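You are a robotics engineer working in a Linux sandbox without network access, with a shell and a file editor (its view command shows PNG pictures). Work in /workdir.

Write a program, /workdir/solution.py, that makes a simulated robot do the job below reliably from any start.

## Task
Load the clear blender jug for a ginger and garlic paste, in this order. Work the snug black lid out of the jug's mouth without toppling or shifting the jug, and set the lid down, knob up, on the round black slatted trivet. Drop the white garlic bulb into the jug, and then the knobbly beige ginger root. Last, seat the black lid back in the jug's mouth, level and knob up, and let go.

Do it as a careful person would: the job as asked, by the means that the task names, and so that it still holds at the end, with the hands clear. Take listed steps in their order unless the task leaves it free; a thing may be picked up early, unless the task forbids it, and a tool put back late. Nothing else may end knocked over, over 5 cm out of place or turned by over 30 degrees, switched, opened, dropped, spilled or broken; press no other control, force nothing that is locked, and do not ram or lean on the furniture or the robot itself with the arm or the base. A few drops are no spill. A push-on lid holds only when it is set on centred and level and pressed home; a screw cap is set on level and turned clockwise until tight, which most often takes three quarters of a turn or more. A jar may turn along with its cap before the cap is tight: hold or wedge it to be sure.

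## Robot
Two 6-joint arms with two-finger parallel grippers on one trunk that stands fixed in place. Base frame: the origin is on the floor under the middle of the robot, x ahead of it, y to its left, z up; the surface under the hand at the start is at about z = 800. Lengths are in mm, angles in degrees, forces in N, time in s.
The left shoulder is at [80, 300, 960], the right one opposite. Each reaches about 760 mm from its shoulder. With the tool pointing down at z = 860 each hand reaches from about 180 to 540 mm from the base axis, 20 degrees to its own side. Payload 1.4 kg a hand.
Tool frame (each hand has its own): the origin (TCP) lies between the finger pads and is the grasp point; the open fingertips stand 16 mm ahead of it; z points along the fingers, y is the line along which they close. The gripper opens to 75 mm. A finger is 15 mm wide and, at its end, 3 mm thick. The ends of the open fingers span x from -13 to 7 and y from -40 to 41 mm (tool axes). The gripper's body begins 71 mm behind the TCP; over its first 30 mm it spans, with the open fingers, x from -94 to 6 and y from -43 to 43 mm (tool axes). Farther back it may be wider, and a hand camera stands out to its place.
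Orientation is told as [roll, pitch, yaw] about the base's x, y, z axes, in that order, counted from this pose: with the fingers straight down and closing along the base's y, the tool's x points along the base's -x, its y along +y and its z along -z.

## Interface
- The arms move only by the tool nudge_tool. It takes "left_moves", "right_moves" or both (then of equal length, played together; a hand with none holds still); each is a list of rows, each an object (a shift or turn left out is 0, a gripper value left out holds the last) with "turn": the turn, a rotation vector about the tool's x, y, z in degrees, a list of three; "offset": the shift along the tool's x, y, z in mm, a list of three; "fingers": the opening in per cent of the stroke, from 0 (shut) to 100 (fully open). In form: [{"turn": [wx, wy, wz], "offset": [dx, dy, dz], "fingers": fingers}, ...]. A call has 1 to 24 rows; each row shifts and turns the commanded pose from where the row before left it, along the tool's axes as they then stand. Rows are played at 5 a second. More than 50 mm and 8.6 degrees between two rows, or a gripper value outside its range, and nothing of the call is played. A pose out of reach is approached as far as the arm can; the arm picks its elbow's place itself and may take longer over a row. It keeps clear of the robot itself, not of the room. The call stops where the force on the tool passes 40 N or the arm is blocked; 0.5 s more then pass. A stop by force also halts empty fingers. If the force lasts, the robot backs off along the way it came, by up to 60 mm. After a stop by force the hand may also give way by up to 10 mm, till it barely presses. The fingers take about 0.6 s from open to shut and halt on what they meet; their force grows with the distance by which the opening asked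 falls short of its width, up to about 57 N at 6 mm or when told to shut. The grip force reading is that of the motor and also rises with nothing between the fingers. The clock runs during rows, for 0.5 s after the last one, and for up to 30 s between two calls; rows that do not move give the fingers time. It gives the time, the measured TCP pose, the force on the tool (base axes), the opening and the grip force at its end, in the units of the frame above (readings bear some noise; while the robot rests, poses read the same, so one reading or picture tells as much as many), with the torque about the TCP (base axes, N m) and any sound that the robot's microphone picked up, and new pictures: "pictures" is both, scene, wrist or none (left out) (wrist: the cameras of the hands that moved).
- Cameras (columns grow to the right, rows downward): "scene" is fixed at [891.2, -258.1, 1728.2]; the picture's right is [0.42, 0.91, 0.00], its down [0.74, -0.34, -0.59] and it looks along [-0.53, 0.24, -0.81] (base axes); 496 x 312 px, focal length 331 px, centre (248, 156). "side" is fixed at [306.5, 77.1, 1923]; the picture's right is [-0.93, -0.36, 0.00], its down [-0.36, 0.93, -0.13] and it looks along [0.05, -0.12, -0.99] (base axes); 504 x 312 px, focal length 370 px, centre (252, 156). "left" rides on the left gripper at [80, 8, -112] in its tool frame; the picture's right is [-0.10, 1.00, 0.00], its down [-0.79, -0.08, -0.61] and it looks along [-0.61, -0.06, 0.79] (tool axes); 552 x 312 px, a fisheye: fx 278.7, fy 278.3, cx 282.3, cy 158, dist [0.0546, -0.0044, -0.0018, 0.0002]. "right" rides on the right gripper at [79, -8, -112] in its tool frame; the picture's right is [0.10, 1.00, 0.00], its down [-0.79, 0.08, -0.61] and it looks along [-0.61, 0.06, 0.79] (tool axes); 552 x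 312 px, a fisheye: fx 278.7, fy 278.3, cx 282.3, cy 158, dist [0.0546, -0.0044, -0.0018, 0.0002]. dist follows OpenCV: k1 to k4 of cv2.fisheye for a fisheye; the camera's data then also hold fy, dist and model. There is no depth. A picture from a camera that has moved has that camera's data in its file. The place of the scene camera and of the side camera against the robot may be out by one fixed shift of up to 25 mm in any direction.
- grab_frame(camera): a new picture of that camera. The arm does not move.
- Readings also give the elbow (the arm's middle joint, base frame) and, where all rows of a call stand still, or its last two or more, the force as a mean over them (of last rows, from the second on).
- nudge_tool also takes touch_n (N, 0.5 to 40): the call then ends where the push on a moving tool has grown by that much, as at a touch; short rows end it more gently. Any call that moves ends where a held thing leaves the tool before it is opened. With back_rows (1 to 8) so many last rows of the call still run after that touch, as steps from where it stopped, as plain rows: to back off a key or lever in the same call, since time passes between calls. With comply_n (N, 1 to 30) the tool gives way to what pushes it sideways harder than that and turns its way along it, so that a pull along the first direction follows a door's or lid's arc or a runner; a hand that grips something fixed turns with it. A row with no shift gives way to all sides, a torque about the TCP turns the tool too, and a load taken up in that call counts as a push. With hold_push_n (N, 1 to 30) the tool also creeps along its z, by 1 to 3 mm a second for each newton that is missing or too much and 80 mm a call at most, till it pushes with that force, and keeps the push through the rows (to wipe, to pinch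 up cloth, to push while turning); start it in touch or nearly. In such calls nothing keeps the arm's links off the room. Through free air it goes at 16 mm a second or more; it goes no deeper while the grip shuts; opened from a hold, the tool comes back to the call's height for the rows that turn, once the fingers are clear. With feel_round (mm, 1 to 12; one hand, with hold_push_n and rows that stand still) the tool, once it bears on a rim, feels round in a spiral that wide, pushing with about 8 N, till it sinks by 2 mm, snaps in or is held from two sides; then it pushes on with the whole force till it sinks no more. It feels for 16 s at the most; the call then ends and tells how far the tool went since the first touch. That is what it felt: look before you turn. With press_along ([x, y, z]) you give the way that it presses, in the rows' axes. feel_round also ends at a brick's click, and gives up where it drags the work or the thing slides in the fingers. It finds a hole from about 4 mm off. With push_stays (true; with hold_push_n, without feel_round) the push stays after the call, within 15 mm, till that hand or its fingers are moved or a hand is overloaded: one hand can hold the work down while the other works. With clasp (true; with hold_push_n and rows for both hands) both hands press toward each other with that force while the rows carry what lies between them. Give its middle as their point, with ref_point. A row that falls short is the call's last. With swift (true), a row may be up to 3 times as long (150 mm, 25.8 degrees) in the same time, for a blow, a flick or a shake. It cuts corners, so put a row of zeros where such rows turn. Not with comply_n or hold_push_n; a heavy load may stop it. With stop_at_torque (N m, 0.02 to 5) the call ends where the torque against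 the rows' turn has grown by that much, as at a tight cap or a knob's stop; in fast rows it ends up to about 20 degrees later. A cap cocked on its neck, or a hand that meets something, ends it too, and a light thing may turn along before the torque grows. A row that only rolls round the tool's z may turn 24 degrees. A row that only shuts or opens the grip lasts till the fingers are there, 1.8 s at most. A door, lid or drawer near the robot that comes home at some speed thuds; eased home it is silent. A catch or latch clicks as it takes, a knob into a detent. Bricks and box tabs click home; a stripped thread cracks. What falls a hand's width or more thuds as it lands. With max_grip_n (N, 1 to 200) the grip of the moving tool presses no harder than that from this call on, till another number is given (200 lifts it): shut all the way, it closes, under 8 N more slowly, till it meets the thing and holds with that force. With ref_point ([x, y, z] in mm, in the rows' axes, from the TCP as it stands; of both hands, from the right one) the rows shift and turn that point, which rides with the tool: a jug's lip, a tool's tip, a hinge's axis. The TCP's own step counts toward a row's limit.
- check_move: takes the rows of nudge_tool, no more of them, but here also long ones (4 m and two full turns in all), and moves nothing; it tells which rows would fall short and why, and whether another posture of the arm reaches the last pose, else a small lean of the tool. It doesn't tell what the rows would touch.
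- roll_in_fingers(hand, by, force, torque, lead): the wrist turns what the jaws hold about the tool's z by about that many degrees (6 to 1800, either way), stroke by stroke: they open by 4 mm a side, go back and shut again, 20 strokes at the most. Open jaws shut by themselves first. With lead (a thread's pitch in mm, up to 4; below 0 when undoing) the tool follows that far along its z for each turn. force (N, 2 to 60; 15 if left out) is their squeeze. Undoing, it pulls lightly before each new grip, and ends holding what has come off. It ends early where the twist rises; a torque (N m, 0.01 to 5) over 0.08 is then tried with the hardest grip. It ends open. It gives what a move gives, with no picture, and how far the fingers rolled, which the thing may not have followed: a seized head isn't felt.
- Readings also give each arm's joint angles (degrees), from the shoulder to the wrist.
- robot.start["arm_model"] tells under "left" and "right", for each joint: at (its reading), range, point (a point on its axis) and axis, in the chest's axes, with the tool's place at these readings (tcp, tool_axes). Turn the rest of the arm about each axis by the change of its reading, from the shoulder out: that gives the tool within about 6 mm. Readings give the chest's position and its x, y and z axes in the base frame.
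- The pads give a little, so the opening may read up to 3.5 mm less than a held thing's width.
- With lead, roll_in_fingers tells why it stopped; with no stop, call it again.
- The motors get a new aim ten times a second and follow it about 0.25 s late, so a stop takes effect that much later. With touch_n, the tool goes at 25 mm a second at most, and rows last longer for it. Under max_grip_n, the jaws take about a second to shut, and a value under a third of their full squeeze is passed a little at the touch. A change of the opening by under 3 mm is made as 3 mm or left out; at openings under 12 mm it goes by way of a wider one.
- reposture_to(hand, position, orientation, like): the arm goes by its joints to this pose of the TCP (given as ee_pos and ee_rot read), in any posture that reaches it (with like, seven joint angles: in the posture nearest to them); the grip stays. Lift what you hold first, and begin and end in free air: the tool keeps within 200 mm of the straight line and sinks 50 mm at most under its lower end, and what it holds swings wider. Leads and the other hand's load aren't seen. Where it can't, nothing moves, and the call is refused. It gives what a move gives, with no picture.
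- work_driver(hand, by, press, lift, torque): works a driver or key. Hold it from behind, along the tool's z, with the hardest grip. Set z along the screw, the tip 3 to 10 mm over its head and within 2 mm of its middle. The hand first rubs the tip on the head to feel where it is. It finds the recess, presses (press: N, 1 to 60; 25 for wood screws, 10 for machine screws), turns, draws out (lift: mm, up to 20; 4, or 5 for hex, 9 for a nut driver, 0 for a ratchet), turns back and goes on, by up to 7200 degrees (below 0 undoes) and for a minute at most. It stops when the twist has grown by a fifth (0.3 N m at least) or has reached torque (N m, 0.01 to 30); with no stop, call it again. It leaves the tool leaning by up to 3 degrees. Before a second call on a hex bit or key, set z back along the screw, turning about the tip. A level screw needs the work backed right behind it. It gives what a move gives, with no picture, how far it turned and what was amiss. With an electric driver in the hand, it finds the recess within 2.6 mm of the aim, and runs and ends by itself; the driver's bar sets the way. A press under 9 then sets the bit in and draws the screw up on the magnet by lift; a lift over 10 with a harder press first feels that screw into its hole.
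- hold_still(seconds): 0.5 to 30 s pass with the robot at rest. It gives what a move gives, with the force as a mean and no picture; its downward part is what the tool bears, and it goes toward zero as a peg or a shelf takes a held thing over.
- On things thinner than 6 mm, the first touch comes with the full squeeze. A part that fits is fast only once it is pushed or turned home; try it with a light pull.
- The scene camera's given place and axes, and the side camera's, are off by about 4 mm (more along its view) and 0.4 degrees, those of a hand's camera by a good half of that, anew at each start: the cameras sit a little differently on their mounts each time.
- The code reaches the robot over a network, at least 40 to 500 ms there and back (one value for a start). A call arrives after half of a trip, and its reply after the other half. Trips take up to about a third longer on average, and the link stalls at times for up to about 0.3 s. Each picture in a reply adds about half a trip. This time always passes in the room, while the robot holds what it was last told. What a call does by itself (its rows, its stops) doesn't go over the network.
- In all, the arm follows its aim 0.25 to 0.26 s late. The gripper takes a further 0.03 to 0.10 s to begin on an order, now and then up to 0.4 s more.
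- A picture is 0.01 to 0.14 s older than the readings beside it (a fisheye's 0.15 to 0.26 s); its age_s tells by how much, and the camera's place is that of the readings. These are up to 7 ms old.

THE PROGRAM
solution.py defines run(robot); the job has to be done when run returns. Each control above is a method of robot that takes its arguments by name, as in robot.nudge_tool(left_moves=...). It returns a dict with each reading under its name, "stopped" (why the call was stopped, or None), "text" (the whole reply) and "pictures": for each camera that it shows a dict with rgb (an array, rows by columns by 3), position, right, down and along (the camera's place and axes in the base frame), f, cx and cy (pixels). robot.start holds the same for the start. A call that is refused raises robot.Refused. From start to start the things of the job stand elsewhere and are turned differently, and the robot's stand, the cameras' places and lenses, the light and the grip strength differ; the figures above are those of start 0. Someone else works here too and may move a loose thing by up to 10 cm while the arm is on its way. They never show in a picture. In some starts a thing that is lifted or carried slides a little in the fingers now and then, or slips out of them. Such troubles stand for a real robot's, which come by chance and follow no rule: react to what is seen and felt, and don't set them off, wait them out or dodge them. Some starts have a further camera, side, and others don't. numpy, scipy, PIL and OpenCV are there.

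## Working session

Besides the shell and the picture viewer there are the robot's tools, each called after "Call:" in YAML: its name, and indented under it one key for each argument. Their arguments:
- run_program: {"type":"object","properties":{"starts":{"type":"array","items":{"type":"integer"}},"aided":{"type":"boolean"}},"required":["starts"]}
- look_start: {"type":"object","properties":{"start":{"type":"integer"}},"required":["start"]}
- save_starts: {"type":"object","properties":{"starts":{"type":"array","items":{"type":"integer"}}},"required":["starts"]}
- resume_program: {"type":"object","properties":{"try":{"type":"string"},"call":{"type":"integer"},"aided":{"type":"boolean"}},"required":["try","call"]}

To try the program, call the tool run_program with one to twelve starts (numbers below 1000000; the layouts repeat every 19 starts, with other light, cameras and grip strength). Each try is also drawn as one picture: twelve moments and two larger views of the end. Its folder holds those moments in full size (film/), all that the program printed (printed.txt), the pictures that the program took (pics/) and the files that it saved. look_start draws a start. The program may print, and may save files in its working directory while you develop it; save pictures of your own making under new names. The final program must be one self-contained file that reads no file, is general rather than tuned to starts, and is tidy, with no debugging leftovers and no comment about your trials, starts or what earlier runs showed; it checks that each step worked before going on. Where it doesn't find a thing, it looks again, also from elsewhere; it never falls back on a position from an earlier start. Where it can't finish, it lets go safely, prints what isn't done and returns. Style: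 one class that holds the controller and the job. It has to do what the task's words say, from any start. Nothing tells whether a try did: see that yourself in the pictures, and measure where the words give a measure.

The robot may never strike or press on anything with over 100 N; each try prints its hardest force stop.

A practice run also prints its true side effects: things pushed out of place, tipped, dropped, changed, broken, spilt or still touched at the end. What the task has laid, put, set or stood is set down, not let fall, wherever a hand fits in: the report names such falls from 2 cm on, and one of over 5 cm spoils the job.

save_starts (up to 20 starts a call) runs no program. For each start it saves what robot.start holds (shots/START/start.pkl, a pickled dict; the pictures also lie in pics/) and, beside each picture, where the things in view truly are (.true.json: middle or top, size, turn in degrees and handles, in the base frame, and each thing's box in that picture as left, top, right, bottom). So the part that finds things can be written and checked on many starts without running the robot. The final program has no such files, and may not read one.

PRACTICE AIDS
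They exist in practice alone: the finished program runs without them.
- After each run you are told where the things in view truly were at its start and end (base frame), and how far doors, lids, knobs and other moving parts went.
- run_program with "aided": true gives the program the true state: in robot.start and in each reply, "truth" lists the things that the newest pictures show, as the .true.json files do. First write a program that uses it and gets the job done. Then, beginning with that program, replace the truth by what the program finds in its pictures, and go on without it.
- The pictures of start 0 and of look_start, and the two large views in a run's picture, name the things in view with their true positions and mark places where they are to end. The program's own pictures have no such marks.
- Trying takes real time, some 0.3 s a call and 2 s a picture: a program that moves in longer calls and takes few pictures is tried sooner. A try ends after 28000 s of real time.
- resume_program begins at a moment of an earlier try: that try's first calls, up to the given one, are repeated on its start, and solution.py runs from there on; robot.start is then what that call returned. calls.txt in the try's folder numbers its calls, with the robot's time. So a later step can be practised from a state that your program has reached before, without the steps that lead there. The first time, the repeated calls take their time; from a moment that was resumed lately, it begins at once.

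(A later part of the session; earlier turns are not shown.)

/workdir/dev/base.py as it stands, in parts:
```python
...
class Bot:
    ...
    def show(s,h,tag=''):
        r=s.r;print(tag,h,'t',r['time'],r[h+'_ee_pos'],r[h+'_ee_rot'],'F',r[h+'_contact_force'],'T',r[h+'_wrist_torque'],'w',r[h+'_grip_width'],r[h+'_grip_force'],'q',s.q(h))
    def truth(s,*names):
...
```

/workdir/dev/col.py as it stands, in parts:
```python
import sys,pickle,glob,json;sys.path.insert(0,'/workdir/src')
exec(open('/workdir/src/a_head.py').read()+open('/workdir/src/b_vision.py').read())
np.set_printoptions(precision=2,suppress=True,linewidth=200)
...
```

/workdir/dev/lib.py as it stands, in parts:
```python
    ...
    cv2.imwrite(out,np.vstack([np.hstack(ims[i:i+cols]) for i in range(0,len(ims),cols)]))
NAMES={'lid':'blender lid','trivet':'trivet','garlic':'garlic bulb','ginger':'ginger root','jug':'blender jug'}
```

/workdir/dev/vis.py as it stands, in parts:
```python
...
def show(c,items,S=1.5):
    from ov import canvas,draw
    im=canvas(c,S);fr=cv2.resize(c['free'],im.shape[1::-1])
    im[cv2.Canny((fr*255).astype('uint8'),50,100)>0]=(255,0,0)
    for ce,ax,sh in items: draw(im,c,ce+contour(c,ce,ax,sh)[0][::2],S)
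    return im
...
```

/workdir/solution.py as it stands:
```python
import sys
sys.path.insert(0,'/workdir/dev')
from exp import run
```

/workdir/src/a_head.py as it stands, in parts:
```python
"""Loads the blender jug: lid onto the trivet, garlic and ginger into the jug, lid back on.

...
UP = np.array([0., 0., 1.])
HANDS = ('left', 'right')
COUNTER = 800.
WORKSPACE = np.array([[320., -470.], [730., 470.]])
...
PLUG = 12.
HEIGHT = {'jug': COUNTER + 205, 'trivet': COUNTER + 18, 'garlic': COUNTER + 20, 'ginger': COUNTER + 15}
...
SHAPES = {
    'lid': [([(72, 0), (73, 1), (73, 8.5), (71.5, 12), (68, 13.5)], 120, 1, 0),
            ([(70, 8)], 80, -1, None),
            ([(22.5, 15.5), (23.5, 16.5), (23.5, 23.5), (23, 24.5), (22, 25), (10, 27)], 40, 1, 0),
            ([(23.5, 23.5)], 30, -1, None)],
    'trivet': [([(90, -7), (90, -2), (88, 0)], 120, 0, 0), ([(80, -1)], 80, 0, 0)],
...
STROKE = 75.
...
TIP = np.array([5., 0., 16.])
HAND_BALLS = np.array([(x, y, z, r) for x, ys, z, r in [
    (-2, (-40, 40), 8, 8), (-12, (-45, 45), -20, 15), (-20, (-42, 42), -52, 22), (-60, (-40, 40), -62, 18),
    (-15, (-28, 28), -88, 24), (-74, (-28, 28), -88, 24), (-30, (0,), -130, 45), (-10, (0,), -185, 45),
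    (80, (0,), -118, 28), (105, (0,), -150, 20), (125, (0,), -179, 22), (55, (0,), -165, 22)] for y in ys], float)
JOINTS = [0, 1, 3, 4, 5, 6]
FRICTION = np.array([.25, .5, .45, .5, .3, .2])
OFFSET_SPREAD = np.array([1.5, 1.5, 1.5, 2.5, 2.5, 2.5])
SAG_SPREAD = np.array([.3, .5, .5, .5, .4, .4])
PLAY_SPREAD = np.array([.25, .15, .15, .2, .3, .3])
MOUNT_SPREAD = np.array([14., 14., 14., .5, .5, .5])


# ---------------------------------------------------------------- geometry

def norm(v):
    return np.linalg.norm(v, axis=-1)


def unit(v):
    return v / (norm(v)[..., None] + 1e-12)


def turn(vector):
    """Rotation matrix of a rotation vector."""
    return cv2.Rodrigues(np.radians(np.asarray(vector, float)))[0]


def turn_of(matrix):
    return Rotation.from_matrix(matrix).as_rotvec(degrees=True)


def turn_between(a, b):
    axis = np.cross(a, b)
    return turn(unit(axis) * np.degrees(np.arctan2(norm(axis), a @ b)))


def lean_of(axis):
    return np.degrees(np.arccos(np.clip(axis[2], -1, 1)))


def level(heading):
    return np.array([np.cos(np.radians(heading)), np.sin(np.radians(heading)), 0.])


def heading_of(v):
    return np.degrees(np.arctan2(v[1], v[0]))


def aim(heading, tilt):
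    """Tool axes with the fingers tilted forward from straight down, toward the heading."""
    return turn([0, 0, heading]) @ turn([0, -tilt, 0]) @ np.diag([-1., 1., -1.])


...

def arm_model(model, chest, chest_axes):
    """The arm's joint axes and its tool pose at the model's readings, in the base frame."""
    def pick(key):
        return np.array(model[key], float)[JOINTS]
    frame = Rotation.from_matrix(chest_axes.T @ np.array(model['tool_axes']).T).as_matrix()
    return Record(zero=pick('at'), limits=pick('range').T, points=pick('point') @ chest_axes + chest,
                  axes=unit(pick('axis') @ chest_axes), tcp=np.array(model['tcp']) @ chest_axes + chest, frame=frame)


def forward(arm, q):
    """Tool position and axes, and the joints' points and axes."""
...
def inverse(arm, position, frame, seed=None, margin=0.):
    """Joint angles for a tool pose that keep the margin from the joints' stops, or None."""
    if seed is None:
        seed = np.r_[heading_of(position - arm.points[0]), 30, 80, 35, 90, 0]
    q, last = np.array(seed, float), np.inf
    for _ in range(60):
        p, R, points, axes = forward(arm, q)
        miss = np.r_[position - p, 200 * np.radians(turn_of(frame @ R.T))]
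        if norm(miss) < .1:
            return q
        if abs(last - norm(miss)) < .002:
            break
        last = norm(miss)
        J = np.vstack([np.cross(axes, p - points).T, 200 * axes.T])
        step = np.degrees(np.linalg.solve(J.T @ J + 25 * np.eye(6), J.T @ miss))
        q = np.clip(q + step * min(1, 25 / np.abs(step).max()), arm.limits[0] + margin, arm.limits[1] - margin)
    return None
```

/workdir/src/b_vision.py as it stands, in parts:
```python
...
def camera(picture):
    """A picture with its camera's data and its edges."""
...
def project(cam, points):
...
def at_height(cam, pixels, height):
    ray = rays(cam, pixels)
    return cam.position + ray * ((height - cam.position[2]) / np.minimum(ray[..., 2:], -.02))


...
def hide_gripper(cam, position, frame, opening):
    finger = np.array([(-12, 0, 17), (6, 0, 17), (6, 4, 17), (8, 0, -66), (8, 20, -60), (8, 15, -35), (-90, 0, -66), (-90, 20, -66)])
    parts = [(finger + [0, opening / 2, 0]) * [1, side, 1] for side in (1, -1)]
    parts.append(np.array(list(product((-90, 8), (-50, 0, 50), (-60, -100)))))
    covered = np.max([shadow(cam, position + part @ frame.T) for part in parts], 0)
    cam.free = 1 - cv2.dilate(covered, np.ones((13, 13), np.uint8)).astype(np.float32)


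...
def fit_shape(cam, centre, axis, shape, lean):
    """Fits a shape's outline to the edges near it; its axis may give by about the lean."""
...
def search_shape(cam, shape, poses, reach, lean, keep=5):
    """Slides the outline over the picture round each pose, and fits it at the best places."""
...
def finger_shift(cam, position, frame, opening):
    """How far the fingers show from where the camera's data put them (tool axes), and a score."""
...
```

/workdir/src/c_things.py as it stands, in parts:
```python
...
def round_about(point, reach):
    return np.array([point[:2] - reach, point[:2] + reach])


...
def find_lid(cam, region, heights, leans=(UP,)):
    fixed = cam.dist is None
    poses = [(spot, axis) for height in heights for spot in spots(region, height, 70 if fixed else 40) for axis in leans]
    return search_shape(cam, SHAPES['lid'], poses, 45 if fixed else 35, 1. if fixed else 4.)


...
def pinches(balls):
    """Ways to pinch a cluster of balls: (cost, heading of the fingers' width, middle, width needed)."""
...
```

```bash
cd /workdir/src && cat > d_job.py <<'E'
class BlenderJob:
    """The controller and the job."""

    def __init__(self, robot):
        self.robot, self.reading = robot, robot.start
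        self.fixed = [name for name in ('scene', 'side') if name in robot.start['pictures']]
        chest, chest_axes = np.array(robot.start['chest position']), np.array(robot.start['chest axes'])
        self.arms = {hand: arm_model(robot.start['arm_model'][hand], chest, chest_axes) for hand in HANDS}
        self.sightings, self.marks, self.known = [], [], {}
        self.weights = np.zeros((0, 5))
        self.handle = None
        self.lid_hand = None
        for hand, arm in self.arms.items():
            side = 1 if hand == 'left' else -1
            arm.q = arm.command = arm.zero
            arm.synced, arm.travel, arm.mount, arm.load = False, np.zeros(6), np.zeros(3), np.zeros((0, 4))
            arm.park = inverse(arm, arm.points[1] + [220, side * 100, 130], aim(side * 22, 25))
        self.note(robot.start)

    # ------------------------------------------------------------ what is known

    def note(self, reply):
        self.reading = reply
        for hand, arm in self.arms.items():
            rough = np.array(reply[hand + '_joint angles'])[JOINTS]
            q = inverse(arm, *self.read_pose(hand), rough)
            q = rough if q is None else q
            arm.travel, arm.q = arm.travel + np.abs(q - arm.q), q
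        return reply

    def read_pose(self, hand):
        frame = Rotation.from_euler('xyz', self.reading[hand + '_ee_rot'], degrees=True).as_matrix()
        return np.array(self.reading[hand + '_ee_pos'], float), frame @ aim(0, 0)

    def opening(self, hand):
        return self.reading[hand + '_grip_width']

    def joints(self, hand):
        return self.arms[hand].q + self.error(hand)

    def pose(self, hand):
        return forward(self.arms[hand], self.joints(hand))[:2]

    def kinship(self, source, q, travel):
        """Covariance of a source's six errors between this state and each sighting's.

        An arm's joints are off by a constant, by a sag that changes slowly with the posture, and
        by play that is forgotten as they move. A fixed camera is off by one shift and turn.
        """
        rows = np.zeros((len(self.sightings), 6))
        for row, other in zip(rows, self.sightings):
            if other.source == source and source in HANDS:
                row += OFFSET_SPREAD ** 2 + SAG_SPREAD ** 2 * np.exp(-.5 * (norm(q - other.q) / 45) ** 2)
                row += PLAY_SPREAD ** 2 * np.exp(-np.abs(travel - other.travel) / 6)
            elif other.source == source:
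                row += MOUNT_SPREAD ** 2
        return rows

    def error(self, source, q=None):
        """The estimated errors of an arm's joints (at these readings) or of a fixed camera's pose."""
        travel = None
        if source in HANDS:
            arm = self.arms[source]
            q = arm.q if q is None else q
            travel = arm.travel + np.abs(q - arm.q)
        pulls = np.reshape([weight @ seen.effect for weight, seen in zip(self.weights, self.sightings)], (-1, 6))
        return -(self.kinship(source, q, travel) * pulls).sum(0)

    def solve(self):
        """Weighs all sightings against each other; tells how far the newest disagrees with the rest."""
        effects = np.array([seen.effect for seen in self.sightings])
        kin = np.array([self.kinship(seen.source, seen.q, seen.travel) for seen in self.sightings])
        blocks = np.einsum('iaj,ikj,kbj->iakb', effects, kin, effects)
        for (i, a), (k, b) in product(enumerate(self.sightings), repeat=2):
            if a.mark is b.mark:
                blocks[i, :3, k, :3] += np.diag(a.mark.spread ** 2)
        size = 5 * len(effects)
        precision = np.linalg.inv(blocks.reshape(size, size) + block_diag(*[seen.noise for seen in self.sightings]))
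        self.weights = (precision @ np.concatenate([seen.value for seen in self.sightings])).reshape(-1, 5)
        return self.weights[-1] @ np.linalg.solve(precision[-5:, -5:], self.weights[-1])

    def place(self, name):
        mark = self.known[name]
        return mark.prior + mark.spread ** 2 * sum(w[:3] for w, seen in zip(self.weights, self.sightings) if seen.mark is mark)

    def record(self, name, cam, seen, height=None):
        """Takes a sighting in. One that doesn't suit the thing's known place gives it a new place.

        With a height, the thing is taken to stand upright at that height.
        """
        sight, distance = unit(seen.centre - cam.position), norm(seen.centre - cam.position)
        if cam.source in HANDS:
            effect = np.radians(np.hstack([np.cross(cam.hinges, seen.centre - cam.pivots), np.cross(cam.hinges, seen.axis)[:, :2]]).T)
        else:
            turns = np.hstack([np.cross(np.eye(3), seen.centre - cam.position), np.cross(np.eye(3), seen.axis)[:, :2]]).T
            effect = np.hstack([np.eye(5, 3), np.radians(turns)])
        sideways, ranging, leaning = SIGHT_NOISE[name]
        leaning = leaning if height is not None and cam.source in HANDS else 90
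        noise = block_diag((sideways + .003 * distance) ** 2 * np.eye(3) + (ranging * distance) ** 2 * np.outer(sight, sight),
                           np.radians(leaning) ** 2 * np.eye(2))
        fresh = Record(prior=np.r_[seen.centre[:2], height or seen.centre[2]], spread=np.array([100, 100, 1.5 if height else 100]))
        old = self.known.get(name)
        for mark in ([old] if old is not None and (height is None or abs(old.prior[2] - height) < 3) else []) + [fresh]:
            value = np.r_[seen.centre - mark.prior, seen.axis[:2]] - effect @ cam.error
            self.sightings.append(Record(source=cam.source, q=cam.q, travel=cam.travel, mark=mark, effect=effect, value=value, noise=noise))
            if self.solve() < 25:
                self.known[name] = mark
                return True
            self.sightings.pop()
        if self.sightings:
            self.solve()
        return False

    # ------------------------------------------------------------ moving

    def nudge(self, hand, rows, **options):
        reply = self.note(self.robot.nudge_tool(**{hand + '_moves': rows}, **options))
        if reply['stopped']:
            self.arms[hand].command, self.arms[hand].synced = self.arms[hand].q, False
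        return reply

    def set_fingers(self, hand, opening, **options):
        self.nudge(hand, [{'fingers': float(np.clip(100 * opening / STROKE, 0, 100))}], **options)

    def sync(self, hand):
        """Gives the arm an absolute order in free air, so that its command is known again."""
        arm = self.arms[hand]
        position, frame = forward(arm, arm.q)[:2]
        angles = Rotation.from_matrix(frame @ aim(0, 0)).as_euler('xyz', degrees=True)
        like, command = list(self.reading[hand + '_joint angles']), arm.q
        try:
            reply = self.note(self.robot.reposture_to(hand=hand, position=position.tolist(), orientation=angles.tolist(), like=like))
        except self.robot.Refused:
            return
        arm.command, arm.synced = command, not reply['stopped']

    def follow(self, hand, path, pace):
        """Plays a path of true joint angles at so many mm a row, leading each joint by its friction."""
        arm, path = self.arms[hand], np.array(path)
        poses = [forward(arm, q) for q in path]
        way = np.r_[0, np.cumsum([max(norm(b[0] - a[0]), 6 * norm(turn_of(b[1] @ a[1].T)), 1e-6) for a, b in zip(poses, poses[1:])])]
        count = int(way[-1] / pace + 2.6)
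        ease = np.minimum(np.minimum(np.arange(1, count + 1), np.arange(count, 0, -1)), 2.5)
        offset, last, lead, commands = self.error(hand), arm.q, arm.command - arm.q, [arm.command]
        for share in np.cumsum(ease) / ease.sum():
            q = np.array([np.interp(share * way[-1], way, column) for column in path.T])
            q = q - self.error(hand, q - offset)
            sense, change = np.sign(q - last), np.abs(q - last)
            lead = lead + (FRICTION * sense - lead) * (1 - np.exp(-change / np.where(lead * sense < FRICTION, .15, 3.)))
            commands.append(np.clip(q + lead, arm.limits[0] + .5, arm.limits[1] - .5))
            last = q
        rows = []
        for a, b in zip(commands, commands[1:]):
            (p, R), (p2, R2) = forward(arm, a)[:2], forward(arm, b)[:2]
            parts = int(max(norm(p2 - p) / 45, norm(turn_of(R.T @ R2)) / 7.5)) + 1
            for q in np.linspace(a, b, parts + 1)[1:]:
                p2, R2 = forward(arm, q)[:2]
                rows.append({'offset': (R.T @ (p2 - p)).tolist(), 'turn': turn_of(R.T @ R2).tolist()})
                p, R = p2, R2
        arm.command = commands[-1]
        return not any(self.nudge(hand, rows[i:i + 24])['stopped'] for i in range(0, len(rows), 24))

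    def glide(self, hand, position, frame=None, pace=20.):
        """Moves the tool on a straight line."""
        arm, path = self.arms[hand], [self.joints(hand)]
        start, start_frame = self.pose(hand)
        swing = np.zeros(3) if frame is None else turn_of(frame @ start_frame.T)
        count = int(max(norm(position - start) / 15, norm(swing) / 4)) + 1
        for share in np.arange(1, count + 1) / count:
            q = inverse(arm, start + share * (position - start), turn(share * swing) @ start_frame, path[-1])
            path += [] if q is None else [q]
        return len(path) > 1 and self.follow(hand, path, pace) and q is not None

    def settle(self, hand, position, frame, within, pace=20.):
        """Glides to a pose and takes up what the soft joints leave over."""
        for _ in range(4):
            if not self.glide(hand, position, frame, pace):
                return False
            here, here_frame = self.pose(hand)
            if norm(here - position) < within and norm(turn_of(frame @ here_frame.T)) < within:
                break
        return True

    def reach(self, hand, position, frame):
        """Joint angles for a pose that is well within reach, or None."""
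        arm = self.arms[hand]
        q = inverse(arm, position, frame, margin=5)
        if q is None:
            return None
        _, shoulder, elbow, wrist = forward(arm, q)[2][:4]
        return q if norm(wrist - shoulder) < .975 * (norm(wrist - elbow) + norm(elbow - shoulder)) else None

    def posts(self, hand, ignore):
        """What the arm has to keep clear of, as upright cylinders (x, y, radius, top)."""
        other = self.arms[HANDS[hand == 'left']]
        tcp, _, pivots, _ = forward(other, other.q)
        posts = [(*tcp[:2], 90, 1500), (*pivots[3][:2], 70, 1500), (*self.arms[hand].points[0][:2], 60, 1500)]
        for name, radius, above in (('jug', 74, 0), ('lid', 74, 28), ('trivet', 90, 0), ('garlic', 25, 22), ('ginger', 48, 16)):
            if name in self.known and name not in ignore:
                x, y, z = self.place(name)
                posts.append((x, y, radius, z + above))
        if 'jug' in self.known:
            jug = self.place('jug')
            grips = [(0, 124)] if self.handle is None else [(85 * level(self.handle), 20), (108 * level(self.handle), 20)]
            posts += [(*(jug + shift)[:2], radius, jug[2] - 16) for shift, radius in grips]
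        return np.array(posts)

    def clearance(self, hand, q, posts, counter=COUNTER):
        """The least gap between the arm with its load and the things round it."""
        arm = self.arms[hand]
        position, frame, pivots, _ = forward(arm, q)
        balls = np.vstack([HAND_BALLS, arm.load])
        centres = np.vstack([position + balls[:, :3] @ frame.T, np.linspace(pivots[2], pivots[3], 5)[2:], pivots[4]])
        radii = np.r_[balls[:, 3], [42] * 4]
        beside = norm(centres[:, None, :2] - posts[:, :2]) - posts[:, 2]
        above = centres[:, 2:] - posts[:, 3]
        gaps = np.where((beside > 0) & (above > 0), np.hypot(beside, above), np.maximum(beside, above)).min(1)
        trunk = np.maximum(centres[:, 0] - arm.points[1][0] - 60, centres[:, 2] - arm.points[1][2])
        return (np.min([gaps, trunk, centres[:, 2] - counter], 0) - radii).min()

    def overhead(self, hand, point):
        """Joint angles with the tool at a point, as upright as the arm allows."""
        heading = heading_of(point - self.arms[hand].points[0])
        return next((q for tilt in range(10, 85, 3) for q in [self.reach(hand, point, aim(heading, tilt))] if q is not None), None)

    def travel(self, hand, goal, pace=38.):
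        """Moves through free air to these joint angles, by the shortest of a few ways that is clear."""
        arm, posts = self.arms[hand], self.posts(hand, ())
        if not arm.synced and self.clearance(hand, self.joints(hand), posts) > 20:
            self.sync(hand)
        here = self.joints(hand)

        def ways_out(q):
            position, frame = forward(arm, q)[:2]
            stops = [inverse(arm, position + 70 * UP, frame, q, 2), self.overhead(hand, np.r_[position[:2], CARRY_HEIGHT])]
            stops += [np.r_[q[0], (q + share * (arm.park - q))[1:]] for share in (.5, 1)]
            return [[]] + [[stop] for stop in stops if stop is not None]
        routes = [[here, *first, *second, goal] for first, second in product(ways_out(here), ways_out(goal))]
        routes.sort(key=lambda route: norm(np.diff([forward(arm, q)[0] for q in route], axis=0)).sum())
        wanted = min(30, self.clearance(hand, here, posts) - 1, self.clearance(hand, goal, posts) - 1)
        for slack in (0, 8, 16):
            for route in routes:
                path = [here] + [q for a, b in zip(route, route[1:]) for q in np.linspace(a, b, int(norm(b - a) / 4) + 2)[1:]]
                if all(self.clearance(hand, q, posts) > max(wanted - slack, min(wanted, 8)) for q in path):
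                    return self.follow(hand, path, pace)
        return False

    def park(self, hand):
        arm = self.arms[hand]
        if norm(self.joints(hand) - arm.park) > 12 and not self.travel(hand, arm.park):
            self.glide(hand, self.pose(hand)[0] + 50 * UP - 30 * self.pose(hand)[1][:, 2])
            self.travel(hand, arm.park)

    # ------------------------------------------------------------ looking

    def look(self, source):
        """A new picture, with its camera where it is estimated to be."""
        if source not in HANDS:
            cam = camera(self.robot.grab_frame(camera=source)['pictures'][source])
            cam.source, cam.q, cam.travel, cam.error = source, None, None, self.error(source)
            cam.position, cam.axes = cam.position + cam.error[:3], cam.axes @ turn(cam.error[3:]).T
            return cam
        arm = self.arms[source]
        cam = camera(self.nudge(source, [{'offset': [0, 0, 0]}], pictures='wrist')['pictures'][source])
        cam.source, cam.q, cam.travel, cam.error = source, arm.q, arm.travel, self.error(source)
        read_position, read_frame = self.read_pose(source)
        position, frame, cam.pivots, cam.hinges = forward(arm, cam.q + cam.error)
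        cam.position = position + frame @ (read_frame.T @ (cam.position - read_position) - arm.mount)
        cam.axes = cam.axes @ read_frame @ frame.T
        hide_gripper(cam, position, frame, self.opening(source))
        return cam

    def view(self, hand, point, distance, elevation, swing=0.):
        """Brings the hand's camera to look down at a point, from about that distance and elevation."""
        arm, posts = self.arms[hand], self.posts(hand, ())
        options = product((0, -.15, .15, -.3, .3, .5), (0, 8, -8, 16, -16, 24, -24), (0, 15, -15, 30, -30, 50, -50))
        for stretch, rise, aside in sorted(options, key=lambda o: 60 * abs(o[0]) + abs(o[1]) + .6 * abs(o[2])):
            heading, down = heading_of(point - arm.points[0]) + swing + aside, elevation + rise
            frame = aim(heading, 66 - down)
            eye = point - distance * (1 + stretch) * aim(heading, 90 - down)[:, 2]
            q = self.reach(hand, eye - frame @ [80, 0, -112], frame)
            if q is None or self.clearance(hand, q, posts) < 35:
                continue
            if 'jug' in self.known and point[2] < HEIGHT['jug'] - 100:
                line = np.linspace(eye, point, 20)
                if np.any((norm(line[:, :2] - self.place('jug')[:2]) < 95) & (line[:, 2] < HEIGHT['jug'] + 40)):
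                    continue
            if self.travel(hand, q):
                return self.look(hand)
        return None

    def measure_mount(self, hand):
        """Finds how the hand's camera sits from where it shows the fingers, held up against the room."""
        arm, best = self.arms[hand], 0
        heading = heading_of(forward(arm, arm.park)[0] - arm.points[0])
        for swing, tilt in ((-.6, 72), (.4, 85), (-1.2, 90)):
            q = self.reach(hand, arm.points[1] + 350 * level(swing * heading) + 210 * UP, aim(swing * heading, tilt))
            if q is None or not self.travel(hand, q):
                continue
            cam = self.look(hand)
            cam.free[:] = 1
            shift, score = finger_shift(cam, *self.pose(hand), self.opening(hand))
            if score > max(best, .35):
                arm.mount, best = arm.mount + shift, score
            if best > .55:
                break

E
cat > e_steps.py <<'E'
    def spot(self, cam, name, region):
        """What may be the thing in a region of a picture, the likeliest first."""
        if name == 'lid':
            found = find_lid(cam, region, self.lid_heights)
        else:
            found = {'trivet': find_trivet, 'garlic': find_garlic, 'ginger': find_ginger}[name](cam, region)
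        return sorted(found, key=lambda seen: -seen.score)

    def standing_height(self, name, seen):
        if name != 'lid':
            return HEIGHT[name]
        return min(self.lid_heights, key=lambda height: abs(height - seen.centre[2]))

    def sight(self, cam, name, guess):
        """Looks for a thing where it should be, then round there; takes in what it finds."""
        for reach in (10, 120):
            for seen in self.spot(cam, name, round_about(guess, reach))[:1]:
                if seen.score > SURE[name] and self.record(name, cam, seen, self.standing_height(name, seen)):
                    return seen
        return None

    def hints(self, name):
        """Places where a thing may be: its last one, then what the fixed cameras show."""
        if name in self.known:
            yield self.place(name)
        for hand in HANDS:
            self.park(hand)
        found = []
        for source in self.fixed:
            cam = self.look(source)
            for seen in self.spot(cam, name, WORKSPACE):
                point = at_height(cam, project(cam, seen.centre), self.standing_height(name, seen))
                found.append(Record(point=point, score=seen.score, source=source))
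        for hint in found:
            hint.votes = hint.score + max([0] + [o.score for o in found if o.source != hint.source and norm(o.point - hint.point) < 50])
        tried = []
        for hint in sorted(found, key=lambda hint: -hint.votes):
            if len(tried) < 3 and hint.score > .2 and all(norm(hint.point - point) > 60 for point in tried):
                tried.append(hint.point)
                yield hint.point

    def nearest_hand(self, point):
        return min(HANDS, key=lambda hand: norm(point - self.arms[hand].points[1]))

    def locate(self, name, hand=None):
        """Finds a thing with a hand's camera. Gives the hand that looks at it and the sighting."""
        for point in self.hints(name):
            looker = hand or self.nearest_hand(point)
            self.park(HANDS[looker == 'left'])
            high = point[2] > COUNTER + 100
            cam = self.view(looker, point, 340 if high else 300, 35 if high else 55)
            seen = cam and self.sight(cam, name, point)
            if seen:
                return looker, seen
        return None, None

    # ------------------------------------------------------------ the lid

    def knob_grip(self, hand, centre, axis, tilt):
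        """The tool's pose with the fingertips down beside the knob of a lid."""
        heading = heading_of(centre - self.arms[hand].points[0])
        frame = turn_between(UP, axis) @ aim(heading, tilt)
        return centre + KNOB_FOOT * axis + 2 * level(heading) - frame @ TIP, frame

    def lid_tilt(self, hand, places):
        """The least tilt of the tool with which it can hold the lid level on and over all these places."""
        poses = [place + lift * UP for place in places for lift in (0, LID_LIFT)]
        return next((tilt for tilt in range(40, 72, 2)
                     if all(self.reach(hand, *self.knob_grip(hand, pose, UP, tilt)) is not None for pose in poses)), None)

    def held_lid(self, hand, guess):
        """The lid's centre and axis in the tool frame, seen near a guess of them, or None."""
        cam = self.look(hand)
        position, frame = self.pose(hand)
        found = search_shape(cam, SHAPES['lid'], [(position + frame @ guess.centre, frame @ guess.axis)], 12, 6.)
        found.append(fit_shape(cam, position + frame @ guess.centre, frame @ guess.axis, SHAPES['lid'], 6.))
        seen = max(found, key=lambda seen: seen.score)
        if not 40 < self.opening(hand) < 58 or seen.score < .3:
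            return None
        return Record(centre=frame.T @ (seen.centre - position), axis=frame.T @ seen.axis, score=seen.score)

    def take_lid(self, hand, target):
        """Grips the lid by its knob and draws it straight up. Gives its pose in the tool frame, or None."""
        if not self.locate('lid', hand)[1]:
            return None
        tilt = self.lid_tilt(hand, [self.place('lid'), target])
        if tilt is None:
            return None
        self.set_fingers(hand, STROKE, max_grip_n=200)
        for gap in (90, 45, 16):
            position, frame = self.knob_grip(hand, self.place('lid'), UP, tilt)
            hover = position + gap * unit(.7 * UP - level(heading_of(frame[:, 2])))
            q = inverse(self.arms[hand], hover, frame)
            if not (q is not None and self.travel(hand, q) if gap == 90 else self.glide(hand, hover, frame)):
                return None
            if not self.sight(self.look(hand), 'lid', self.place('lid')):
                return None
        centre = self.place('lid')
        position, frame = self.knob_grip(hand, centre, UP, tilt)
        self.settle(hand, position + 5 * UP, frame, 1.5, 8)
        self.settle(hand, position, frame, 1.5, 4)
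        self.set_fingers(hand, 0)
        position, frame = self.pose(hand)
        held = self.held_lid(hand, Record(centre=frame.T @ (centre - position), axis=frame.T @ UP))
        if held and self.glide(hand, position + 20 * UP, frame, 3) and self.glide(hand, position + LID_LIFT * UP, frame, 8):
            held = self.held_lid(hand, held)
            if held:
                self.jug_mark = self.known.pop('lid')
                return held
        self.let_go(hand)
        return None

    def lid_pose(self, hand, held, centre):
        """The tool's pose that has the held lid level, with its centre at a point."""
        frame = self.pose(hand)[1]
        frame = turn_between(frame @ held.axis, UP) @ frame
        frame = turn([0, 0, heading_of(centre - self.arms[hand].points[0]) - heading_of(frame[:, 2])]) @ frame
        return centre - frame @ held.centre, frame

    def let_go(self, hand):
        self.set_fingers(hand, STROKE)
        self.arms[hand].load = np.zeros((0, 4))
        position, frame = self.pose(hand)
        self.glide(hand, position + 15 * UP - 8 * frame[:, 2], frame, 8)
        self.glide(hand, position + 30 * UP - 35 * frame[:, 2], frame, 15)

    def open_jug(self):
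        hand = self.lid_hand
        if not self.locate('trivet', hand)[1]:
            return False
        held = self.take_lid(hand, self.place('trivet') + PLUG * UP)
        if not held:
            return False
        target = self.place('trivet') + PLUG * UP
        short = target - 50 * level(heading_of(target - self.arms[hand].points[0]))
        for centre in (np.r_[short[:2], HEIGHT['jug'] + LID_LIFT], short + 60 * UP, target + 25 * UP):
            self.glide(hand, *self.lid_pose(hand, held, centre), 25)
        held = self.held_lid(hand, held)
        self.settle(hand, *self.lid_pose(hand, held, target + 8 * UP), 3, 8)
        self.glide(hand, *self.lid_pose(hand, held, target - 3 * UP), 3)
        self.let_go(hand)
        self.lid_heights = [HEIGHT['trivet'] + PLUG]
        return bool(self.sight(self.look(hand), 'lid', target))

    def close_jug(self):
        hand = self.lid_hand
        target = self.place('jug')
        held = self.take_lid(hand, target)
        if not held:
            return False
        start = self.place('trivet') + PLUG * UP
        short = start - 50 * level(heading_of(start - self.arms[hand].points[0]))
        for centre in (short + 60 * UP, np.r_[short[:2], HEIGHT['jug'] + LID_LIFT], target + LID_LIFT * UP):
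            self.glide(hand, *self.lid_pose(hand, held, centre), 25)
        self.settle(hand, *self.lid_pose(hand, held, target + 26 * UP), 2, 8)
        held = self.held_lid(hand, held)
        self.settle(hand, *self.lid_pose(hand, held, target + 17 * UP), 1.2, 4)
        self.look('scene')
        self.glide(hand, *self.lid_pose(hand, held, target - 3 * UP), 3)
        self.look('scene')
        self.let_go(hand)
        self.lid_heights = [HEIGHT['jug']]
        return bool(self.sight(self.look(hand), 'lid', target))

    # ------------------------------------------------------------ the food

    def plan_pinch(self, hand, name, balls, near=None):
        """The best pose to pinch a thing from that is in reach and clear: (position, frame, opening)."""
        arm, posts, centre = self.arms[hand], self.posts(hand, (name,)), self.place(name)
        outward, options = heading_of(centre - arm.points[0]), []
        for (cost, heading, middle, width), flip in product(pinches(balls), (-360, -180, 0)):
            spin = heading + flip - outward
            for lean, aside in product(range(0, 46, 5), (0, -12, 12, -24, 24)):
                frame = turn(-lean * level(outward + 90)) @ turn(aside * level(outward)) @ aim(heading + flip, 0)
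                slant = np.degrees(np.arcsin(abs(frame[2, 1])))
                total = cost + .04 * abs(spin) + .1 * abs(lean - 10) + .1 * abs(aside) + (.08 if name == 'garlic' else .35) * slant
                total += 0 if near is None else .15 * norm(turn_of(frame @ near.T))
                if abs(spin) < 110:
                    options.append((total, frame, middle, width))
        for _, frame, middle, width in sorted(options, key=lambda option: option[0])[:1500]:
            tips = max(3 + abs(frame[2, 1]) * (width / 2 + 3), 4)
            position = np.r_[centre[:2] + middle, centre[2]]
            position = position + frame[:, 2] * (position[2] + 16 * frame[2, 2] - 5 * abs(frame[2, 0]) - COUNTER - tips) / -frame[2, 2]
            if norm(position - arm.points[1]) > 720:
                continue
            poses = [self.reach(hand, position + rise, frame) for rise in (0, self.hover_of(frame))]
            if all(q is not None and self.clearance(hand, q, posts, COUNTER - 25) > 10 for q in poses):
                return position, frame, min(width + 26, STROKE)
        return None

    def hover_of(self, frame):
        return 75 * unit(UP - frame[:, 2])

    def load(self, name):
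        hand, seen = self.locate(name)
        if not seen:
            return False
        self.set_fingers(hand, STROKE)
        frame = None
        for _ in range(3):
            plan = self.plan_pinch(hand, name, seen.balls, frame)
            if plan is None:
                return False
            position, frame, opening = plan
            hover = position + self.hover_of(frame)
            here, here_frame = self.pose(hand)
            if norm(here - hover) < 25 and norm(turn_of(frame @ here_frame.T)) < 25:
                break
            if not self.travel(hand, self.reach(hand, hover, frame)):
                return False
            seen = self.sight(self.look(hand), name, self.place(name))
            if not seen:
                return False
        centre = self.place(name)
        self.set_fingers(hand, opening)
        self.settle(hand, position + .5 * self.hover_of(frame), frame, 3, 15)
        self.settle(hand, position, frame, 3, 10)
        self.look(hand)
        self.set_fingers(hand, 0, max_grip_n=30)
        position, frame = self.pose(hand)
        inhand = frame.T @ (centre - position)
        self.glide(hand, position + self.hover_of(frame), frame, 12)
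        self.look(hand)
        if self.opening(hand) < 14:
            self.let_go(hand)
            return False
        del self.known[name]
        self.arms[hand].load = np.array([[*inhand, 50 if name == 'ginger' else 25]])
        jug = self.place('jug')
        q = self.overhead(hand, np.r_[jug[:2], CARRY_HEIGHT])
        self.travel(hand, q, 25)
        self.look(hand)
        frame = self.pose(hand)[1]
        self.settle(hand, np.r_[jug[:2], CARRY_HEIGHT - 10] - frame @ inhand, frame, 4, 15)
        self.glide(hand, jug + 20 * UP - frame @ inhand, frame, 12)
        self.look(hand)
        self.set_fingers(hand, STROKE)
        self.arms[hand].load = np.zeros((0, 4))
        self.glide(hand, np.r_[jug[:2], CARRY_HEIGHT] - 40 * frame[:, 2], frame, 15)
        self.view(hand, jug - 60 * UP, 330, 50)
        return True

    # ------------------------------------------------------------ the job

    def prepare(self):
        for hand in HANDS:
            self.glide(hand, self.pose(hand)[0] + 90 * UP, pace=30)
        for hand in HANDS:
            self.measure_mount(hand)
        self.lid_heights = [HEIGHT['jug']]
        hand, seen = self.locate('lid')
        if not seen:
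            return False
        self.known['jug'] = self.known['lid']
        self.sight(self.view(hand, self.place('lid'), 240, 28), 'lid', self.place('lid'))
        if hand == 'left':
            self.locate('lid', 'right')
            self.sight(self.view('right', self.place('lid'), 240, 28), 'lid', self.place('lid'))
        for hand in HANDS:
            self.park(hand)
        for source in self.fixed:
            self.sight(self.look(source), 'lid', self.place('lid'))
        self.lid_hand = 'left'
        return True

    def run(self):
        steps = [('find the jug', self.prepare),
                 ('set the lid on the trivet', self.open_jug),
                 ('drop the garlic into the jug', lambda: self.load('garlic')),
                 ('drop the ginger into the jug', lambda: self.load('ginger')),
                 ('seat the lid in the jug', self.close_jug)]
        for index, (label, step) in enumerate(steps):
            if not any(step() for _ in range(1)):
                print('Not done: ' + '; '.join(label for label, _ in steps[index:]))
                break
        for hand in HANDS:
            self.park(hand)


def run(robot):
    BlenderJob(robot).run()
E
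python - <<'E'
p='/workdir/src/a_head.py';s=open(p).read()
s=s.replace("""MOUNT_SPREAD = np.array([14., 14., 14., .5, .5, .5])
""","""MOUNT_SPREAD = np.array([14., 14., 14., .5, .5, .5])
SIGHT_NOISE = {'lid': (.4, .015, 1.5), 'jug': (.4, .015, 1.5), 'trivet': (1, .02, 3), 'garlic': (1, .04, 90), 'ginger': (2, 1, 90)}
SURE = {'lid': .42, 'trivet': .35, 'garlic': .55, 'ginger': .4}
KNOB_FOOT = 14.5
LID_LIFT = 48.
CARRY_HEIGHT = HEIGHT['jug'] + 90
""");open(p,'w').write(s)
E
cd /workdir/dev; cat > build.sh <<'E'
#!/bin/bash
cd /workdir/src; cat a_head.py b_vision.py c_things.py d_job.py e_steps.py > /workdir/dev/job.py
python -m py_compile /workdir/dev/job.py
if [ "$1" = final ]; then cp /workdir/dev/job.py /workdir/solution.py; else printf "import sys\nsys.path.insert(0,'/workdir/dev')\nfrom wrap import run\n" > /workdir/solution.py; fi
E
chmod +x build.sh; cat > wrap.py <<'E'
import job,pickle,traceback,time,numpy as np
from job import *
np.set_printoptions(precision=1,suppress=True,linewidth=250)
NAMES={'lid':'blender lid','trivet':'trivet','garlic':'garlic bulb','ginger':'ginger root','jug':'blender jug'}
def origin(T,name):
    t=T.get(NAMES['lid' if name=='held' else name])
    if t is None: return np.full(3,np.nan)
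    if name in('lid','held'): return np.array(t['handles'][0])*.0+np.array(t['centre'])+(np.array(t['centre'])-t['handles'][0])*.5*0-[0,0,7.4]
    if name=='jug':
        a=np.radians(t['yaw']);return np.array(t['centre'])-25*np.array([np.cos(a),np.sin(a),0])+[0,0,102.5]
    return np.array(t['centre'])+[0,0,9 if name=='trivet' else 0]
class Proxy:
    def __init__(s,robot): s.r=robot;s.start=robot.start;s.Refused=robot.Refused;s.n=0;s.T={};s.t=0;s.take(robot.start);s.f=open('log.txt','w')
    def take(s,r):
        s.t=r.get('time',s.t)
        for t in r.get('truth') or []: s.T[t['name']]=t
    def say(s,*a): print(f'{s.n:3d} {s.t:5.1f}',*a,file=s.f,flush=True)
    def __getattr__(s,n):
        def f(**k):
            s.n+=1
            try: r=getattr(s.r,n)(**k)
            except s.Refused as e: s.say('REFUSED',n,str(e)[:200]);raise
            s.take(r)
            if r.get('stopped'): s.say('STOPPED',n,r['stopped'])
            for l in r.get('text','').split('\n'):
                if 'sound' in l.lower() or 'thud' in l: s.say('SOUND',l[:150])
            return r
        return f
class Dev(BlenderJob):
    def __init__(s,robot):
        s.D=dict(sight=[],moves=[],cams=[],held=[]);s.depth=0;super().__init__(robot)
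    def truth(s):
        T=s.robot.T;return ' '.join(f"{k}:{origin(T,k)}/{T[n].get('tilt')}".replace('. ',' ') for k,n in NAMES.items() if n in T and k in('lid','jug'))
    def look(s,source):
        cam=super().look(source);cam.n=s.robot.n
        d={k:v for k,v in vars(cam).items() if k not in('rgb','edges','power','free')};d['T']=dict(s.robot.T)
        if source in HANDS: d['pose']=s.pose(source);d['w']=s.opening(source);d['lag']=s.arms[source].command-s.arms[source].q
        d['places']={k:s.place(k) for k in s.known};s.D['cams'].append(d)
        return cam
    def record(s,name,cam,seen,*a,**k):
        old=s.known.get(name);ok=super().record(name,cam,seen,*a,**k);t=origin(s.robot.T,name)
        s.robot.say(f'  see {name} {cam.source} sc {seen.score:.2f} d {norm(seen.centre-cam.position):.0f} raw-true',seen.centre-t,'lean %.1f'%lean_of(seen.axis),
            ('est-true %s'%(s.place(name)-t)+(' NEW' if s.known[name] is not old else '')) if ok else 'REJECTED')
        s.D['sight'].append(dict(name=name,n=cam.n,seen=seen,ok=ok));return ok
    def follow(s,hand,path,pace,*a,**k):
        arm=s.arms[hand];q0,c0,sy=arm.q,arm.command,arm.synced;want=path[-1]-s.error(hand,path[-1]-s.error(hand))
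        ok=super().follow(hand,path,pace,*a,**k)
        s.D['moves'].append(dict(hand=hand,q0=q0,c0=c0,want=want,cmd=arm.command,q=arm.q,synced=sy and ok,path=np.array(path),pace=pace,n=s.robot.n,load=s.opening(hand)<55))
        return ok
def trace(name):
    base=getattr(BlenderJob,name)
    def f(s,*a,**k):
        r=base(s,*a,**k);hand=a[0] if a and isinstance(a[0],str) and a[0] in HANDS else None
        if name in('glide','settle'):
            s.robot.say(' ',name,hand[0],np.asarray(a[1]),'miss',s.pose(hand)[0]-a[1],'F',s.reading[hand+'_contact_force'],'' if r else 'FAIL') if name=='glide' or not r else 0
        elif name=='travel': s.robot.say('  travel',hand[0],s.pose(hand)[0],'tilt %.0f'%lean_of(-s.pose(hand)[1][:,2]),'' if r else 'FAIL')
        elif name=='set_fingers': s.robot.say('  fingers',a[1],'->',s.opening(hand),s.reading[hand+'_grip_force'])
        elif name=='measure_mount': s.robot.say('mount',hand,s.arms[hand].mount)
        elif name=='held_lid':
            p,R=s.pose(hand);s.robot.say('  held',*(['NONE'] if not r else [r.centre,'ax',np.degrees(r.axis),'sc %.2f'%r.score,'est-true',p+R@r.centre-origin(s.robot.T,'lid'),'lean %.1f'%lean_of(R@r.axis)]),s.truth())
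        elif name=='plan_pinch': s.robot.say('  plan',*(['NONE'] if not r else [r[0],'z',r[1][:,2]*57.3,'closing %.0f'%heading_of(r[1][:,1]),'open %.0f'%r[2]]))
        else: s.robot.say(name,[x for x in a if isinstance(x,str)],'->',r if isinstance(r,(bool,int,float,np.bool_)) else r is not None,s.truth())
        return r
    setattr(Dev,name,f)
for n in 'glide settle travel set_fingers measure_mount held_lid plan_pinch prepare open_jug close_jug load take_lid lid_tilt'.split():
    if hasattr(BlenderJob,n): trace(n)
def run(robot):
    P=Proxy(robot);J=Dev(P);t=time.process_time()
    try: J.run()
    except Exception: P.say(traceback.format_exc());print(traceback.format_exc()[-600:])
    P.say('END cpu %.0f'%(time.process_time()-t),'err',J.error('left'),J.error('right'))
    J.D['model']=robot.start['arm_model'];J.D['mount']={h:J.arms[h].mount for h in HANDS};pickle.dump(J.D,open('log.pkl','wb'))
E
./build.sh; python - <<'E'
import sys;sys.path.insert(0,'/workdir/dev')
from job import *
import pickle,time
np.set_printoptions(precision=1,suppress=True)
d=pickle.load(open('/workdir/shots/0/start.pkl','rb'))
J=BlenderJob(Record(start=d))
for h in HANDS: print(J.arms[h].park,J.pose(h)[0],J.clearance(h,J.arms[h].park,J.posts(h,())),J.clearance(h,J.arms[h].q,J.posts(h,())))
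import json,glob
for s in range(19):
    T={}
    for f in glob.glob(f'/workdir/shots/{s}/pics/*.true.json'): T.update({t['name']:t for t in json.load(open(f))['things']})
    l=np.r_[T['blender lid']['centre'][:2],1005];t=np.r_[T['trivet']['centre'][:2],830];t0=time.time()
    tilt=J.lid_tilt('left',[l,t]);q=J.overhead('right',np.r_[l[:2],CARRY_HEIGHT])
    print(s,tilt,tilt and round(J.clearance('left',J.reach('left',*J.knob_grip('left',t,UP,tilt)),J.posts('left',()))),None if q is None else round(lean_of(-forward(J.arms['right'],q)[1][:,2])),round(time.time()-t0,1),end=' | ')
E
```

```text
[-22.7 -10.9  89.6  76.4  89.7  -0.6] [393.5 299.5 891. ] -17.913869100933823 74.6905068542734
[-22.7 -10.9  89.5  76.4  89.7  -0.6] [ 393.6 -297.3  884.3] -17.887288609965992 67.99740415343683
0 48 35 40 0.1 | 1 40 47 55 0.2 | 2 48 47 52 0.2 | 3 48 47 52 0.2 | 4 46 47 61 0.2 | 5 56 29 52 0.2 | 6 40 47 49 0.1 | 7 60 16 55 0.2 | 8 40 47 49 0.1 | 9 42 47 55 0.2 | 10 40 47 43 0.1 | 11 52 40 55 0.2 | 12 48 47 52 0.2 | 13 54 35 58 0.2 | 14 62 8 67 0.3 | 15 40 47 40 0.1 | 16 58 24 73 0.3 | 17 52 26 40 0.1 | 18 52 40 43 0.1 | 
```

```bash
cd /workdir/src && python - <<'E'
def sub(f,a,b):
    s=open(f).read();assert s.count(a)==1,(f,a,s.count(a));open(f,'w').write(s.replace(a,b))
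sub('a_head.py',"np.r_[heading_of(position - arm.points[0]), 30","np.r_[heading_of(position - arm.points[0]) * arm.axes[0][2], 30")
sub('d_job.py',", (*self.arms[hand].points[0][:2], 60, 1500)]","]")
sub('d_job.py',"""        return (np.min([gaps, trunk, centres[:, 2] - counter], 0) - radii).min()
""","""        upper_arm = norm(centres[:len(balls), None] - np.linspace(pivots[1], pivots[2], 6)).min(1) - balls[:, 3] - 25
        return min((np.min([gaps, trunk, centres[:, 2] - counter], 0) - radii).min(), upper_arm.min())
""")
E
cat > /workdir/dev/ed.py <<'E'
def sub(f,a,b):
    f='/workdir/src/'+f if '/' not in f else f
    s=open(f).read();assert s.count(a)==1,(f,a[:60],s.count(a));open(f,'w').write(s.replace(a,b))
E
cd ../dev; ./build.sh
```

```text
(no output)
```

Call:
run_program:
  starts: [2]
  aided: true

```text
start 2: the program ran to its end; ended at 116 s after 76 calls; force stops 0; side effects: none; picture: runs/007_start2/film.png
truly, at the start (base frame, mm): blender lid middle [530.0, 0.0, 1012.0], turned -90.0 degrees; trivet middle [476.0, 234.0, 809.0], turned -139.0 degrees; garlic bulb middle [483.0, -188.0, 821.0], turned -51.0 degrees; blender jug middle [530.0, -25.0, 903.0], turned -90.0 degrees; ginger root middle [494.0, -299.0, 815.0], turned 19.0 degrees; sponge middle [610.0, -500.0, 816.0]; right burner knob middle [707.0, -294.0, 868.0], turned to 0.0 degrees (shut 0.0, open 180.0); left burner knob middle [707.0, 50.0, 868.0], turned to 0.0 degrees (shut 0.0, open 180.0); jackfruit seed middle [628.0, 615.0, 811.0], turned -47.0 degrees; chilli middle [780.0, 400.0, 816.0], turned -20.0 degrees; husk bowl middle [450.0, 700.0, 818.0], turned -90.0 degrees; jackfruit seed middle [663.0, 608.0, 810.0], turned -7.0 degrees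; seed husk middle [432.0, 706.0, 808.0], turned 80.0 degrees; seed husk middle [462.0, 714.0, 808.0], turned -70.0 degrees; chilli middle [795.0, 435.0, 816.0], turned -14.0 degrees; jackfruit seed bowl middle [660.0, 645.0, 825.0], turned -90.0 degrees
truly, at the end (base frame, mm): blender lid middle [481.0, 237.0, 837.0], turned -66.0 degrees; trivet middle [476.0, 234.0, 809.0], turned -140.0 degrees; garlic bulb middle [489.0, -189.0, 821.0], turned -50.0 degrees; blender jug middle [530.0, -25.0, 903.0], turned -90.0 degrees; ginger root middle [494.0, -299.0, 815.0], turned 19.0 degrees; sponge middle [610.0, -500.0, 816.0]; husk bowl middle [450.0, 700.0, 818.0], turned -90.0 degrees
truly, parts that move: right burner knob turns from 0 (shut) to 180 (open) degrees: 0 at the start, 0 to 0 on the way, 0 at the end; left burner knob turns from 0 (shut) to 180 (open) degrees: 0 at the start, 0 to 0 on the way, 0 at the end
Not done: drop the garlic into the jug; drop the ginger into the jug; seat the lid in the jug
```

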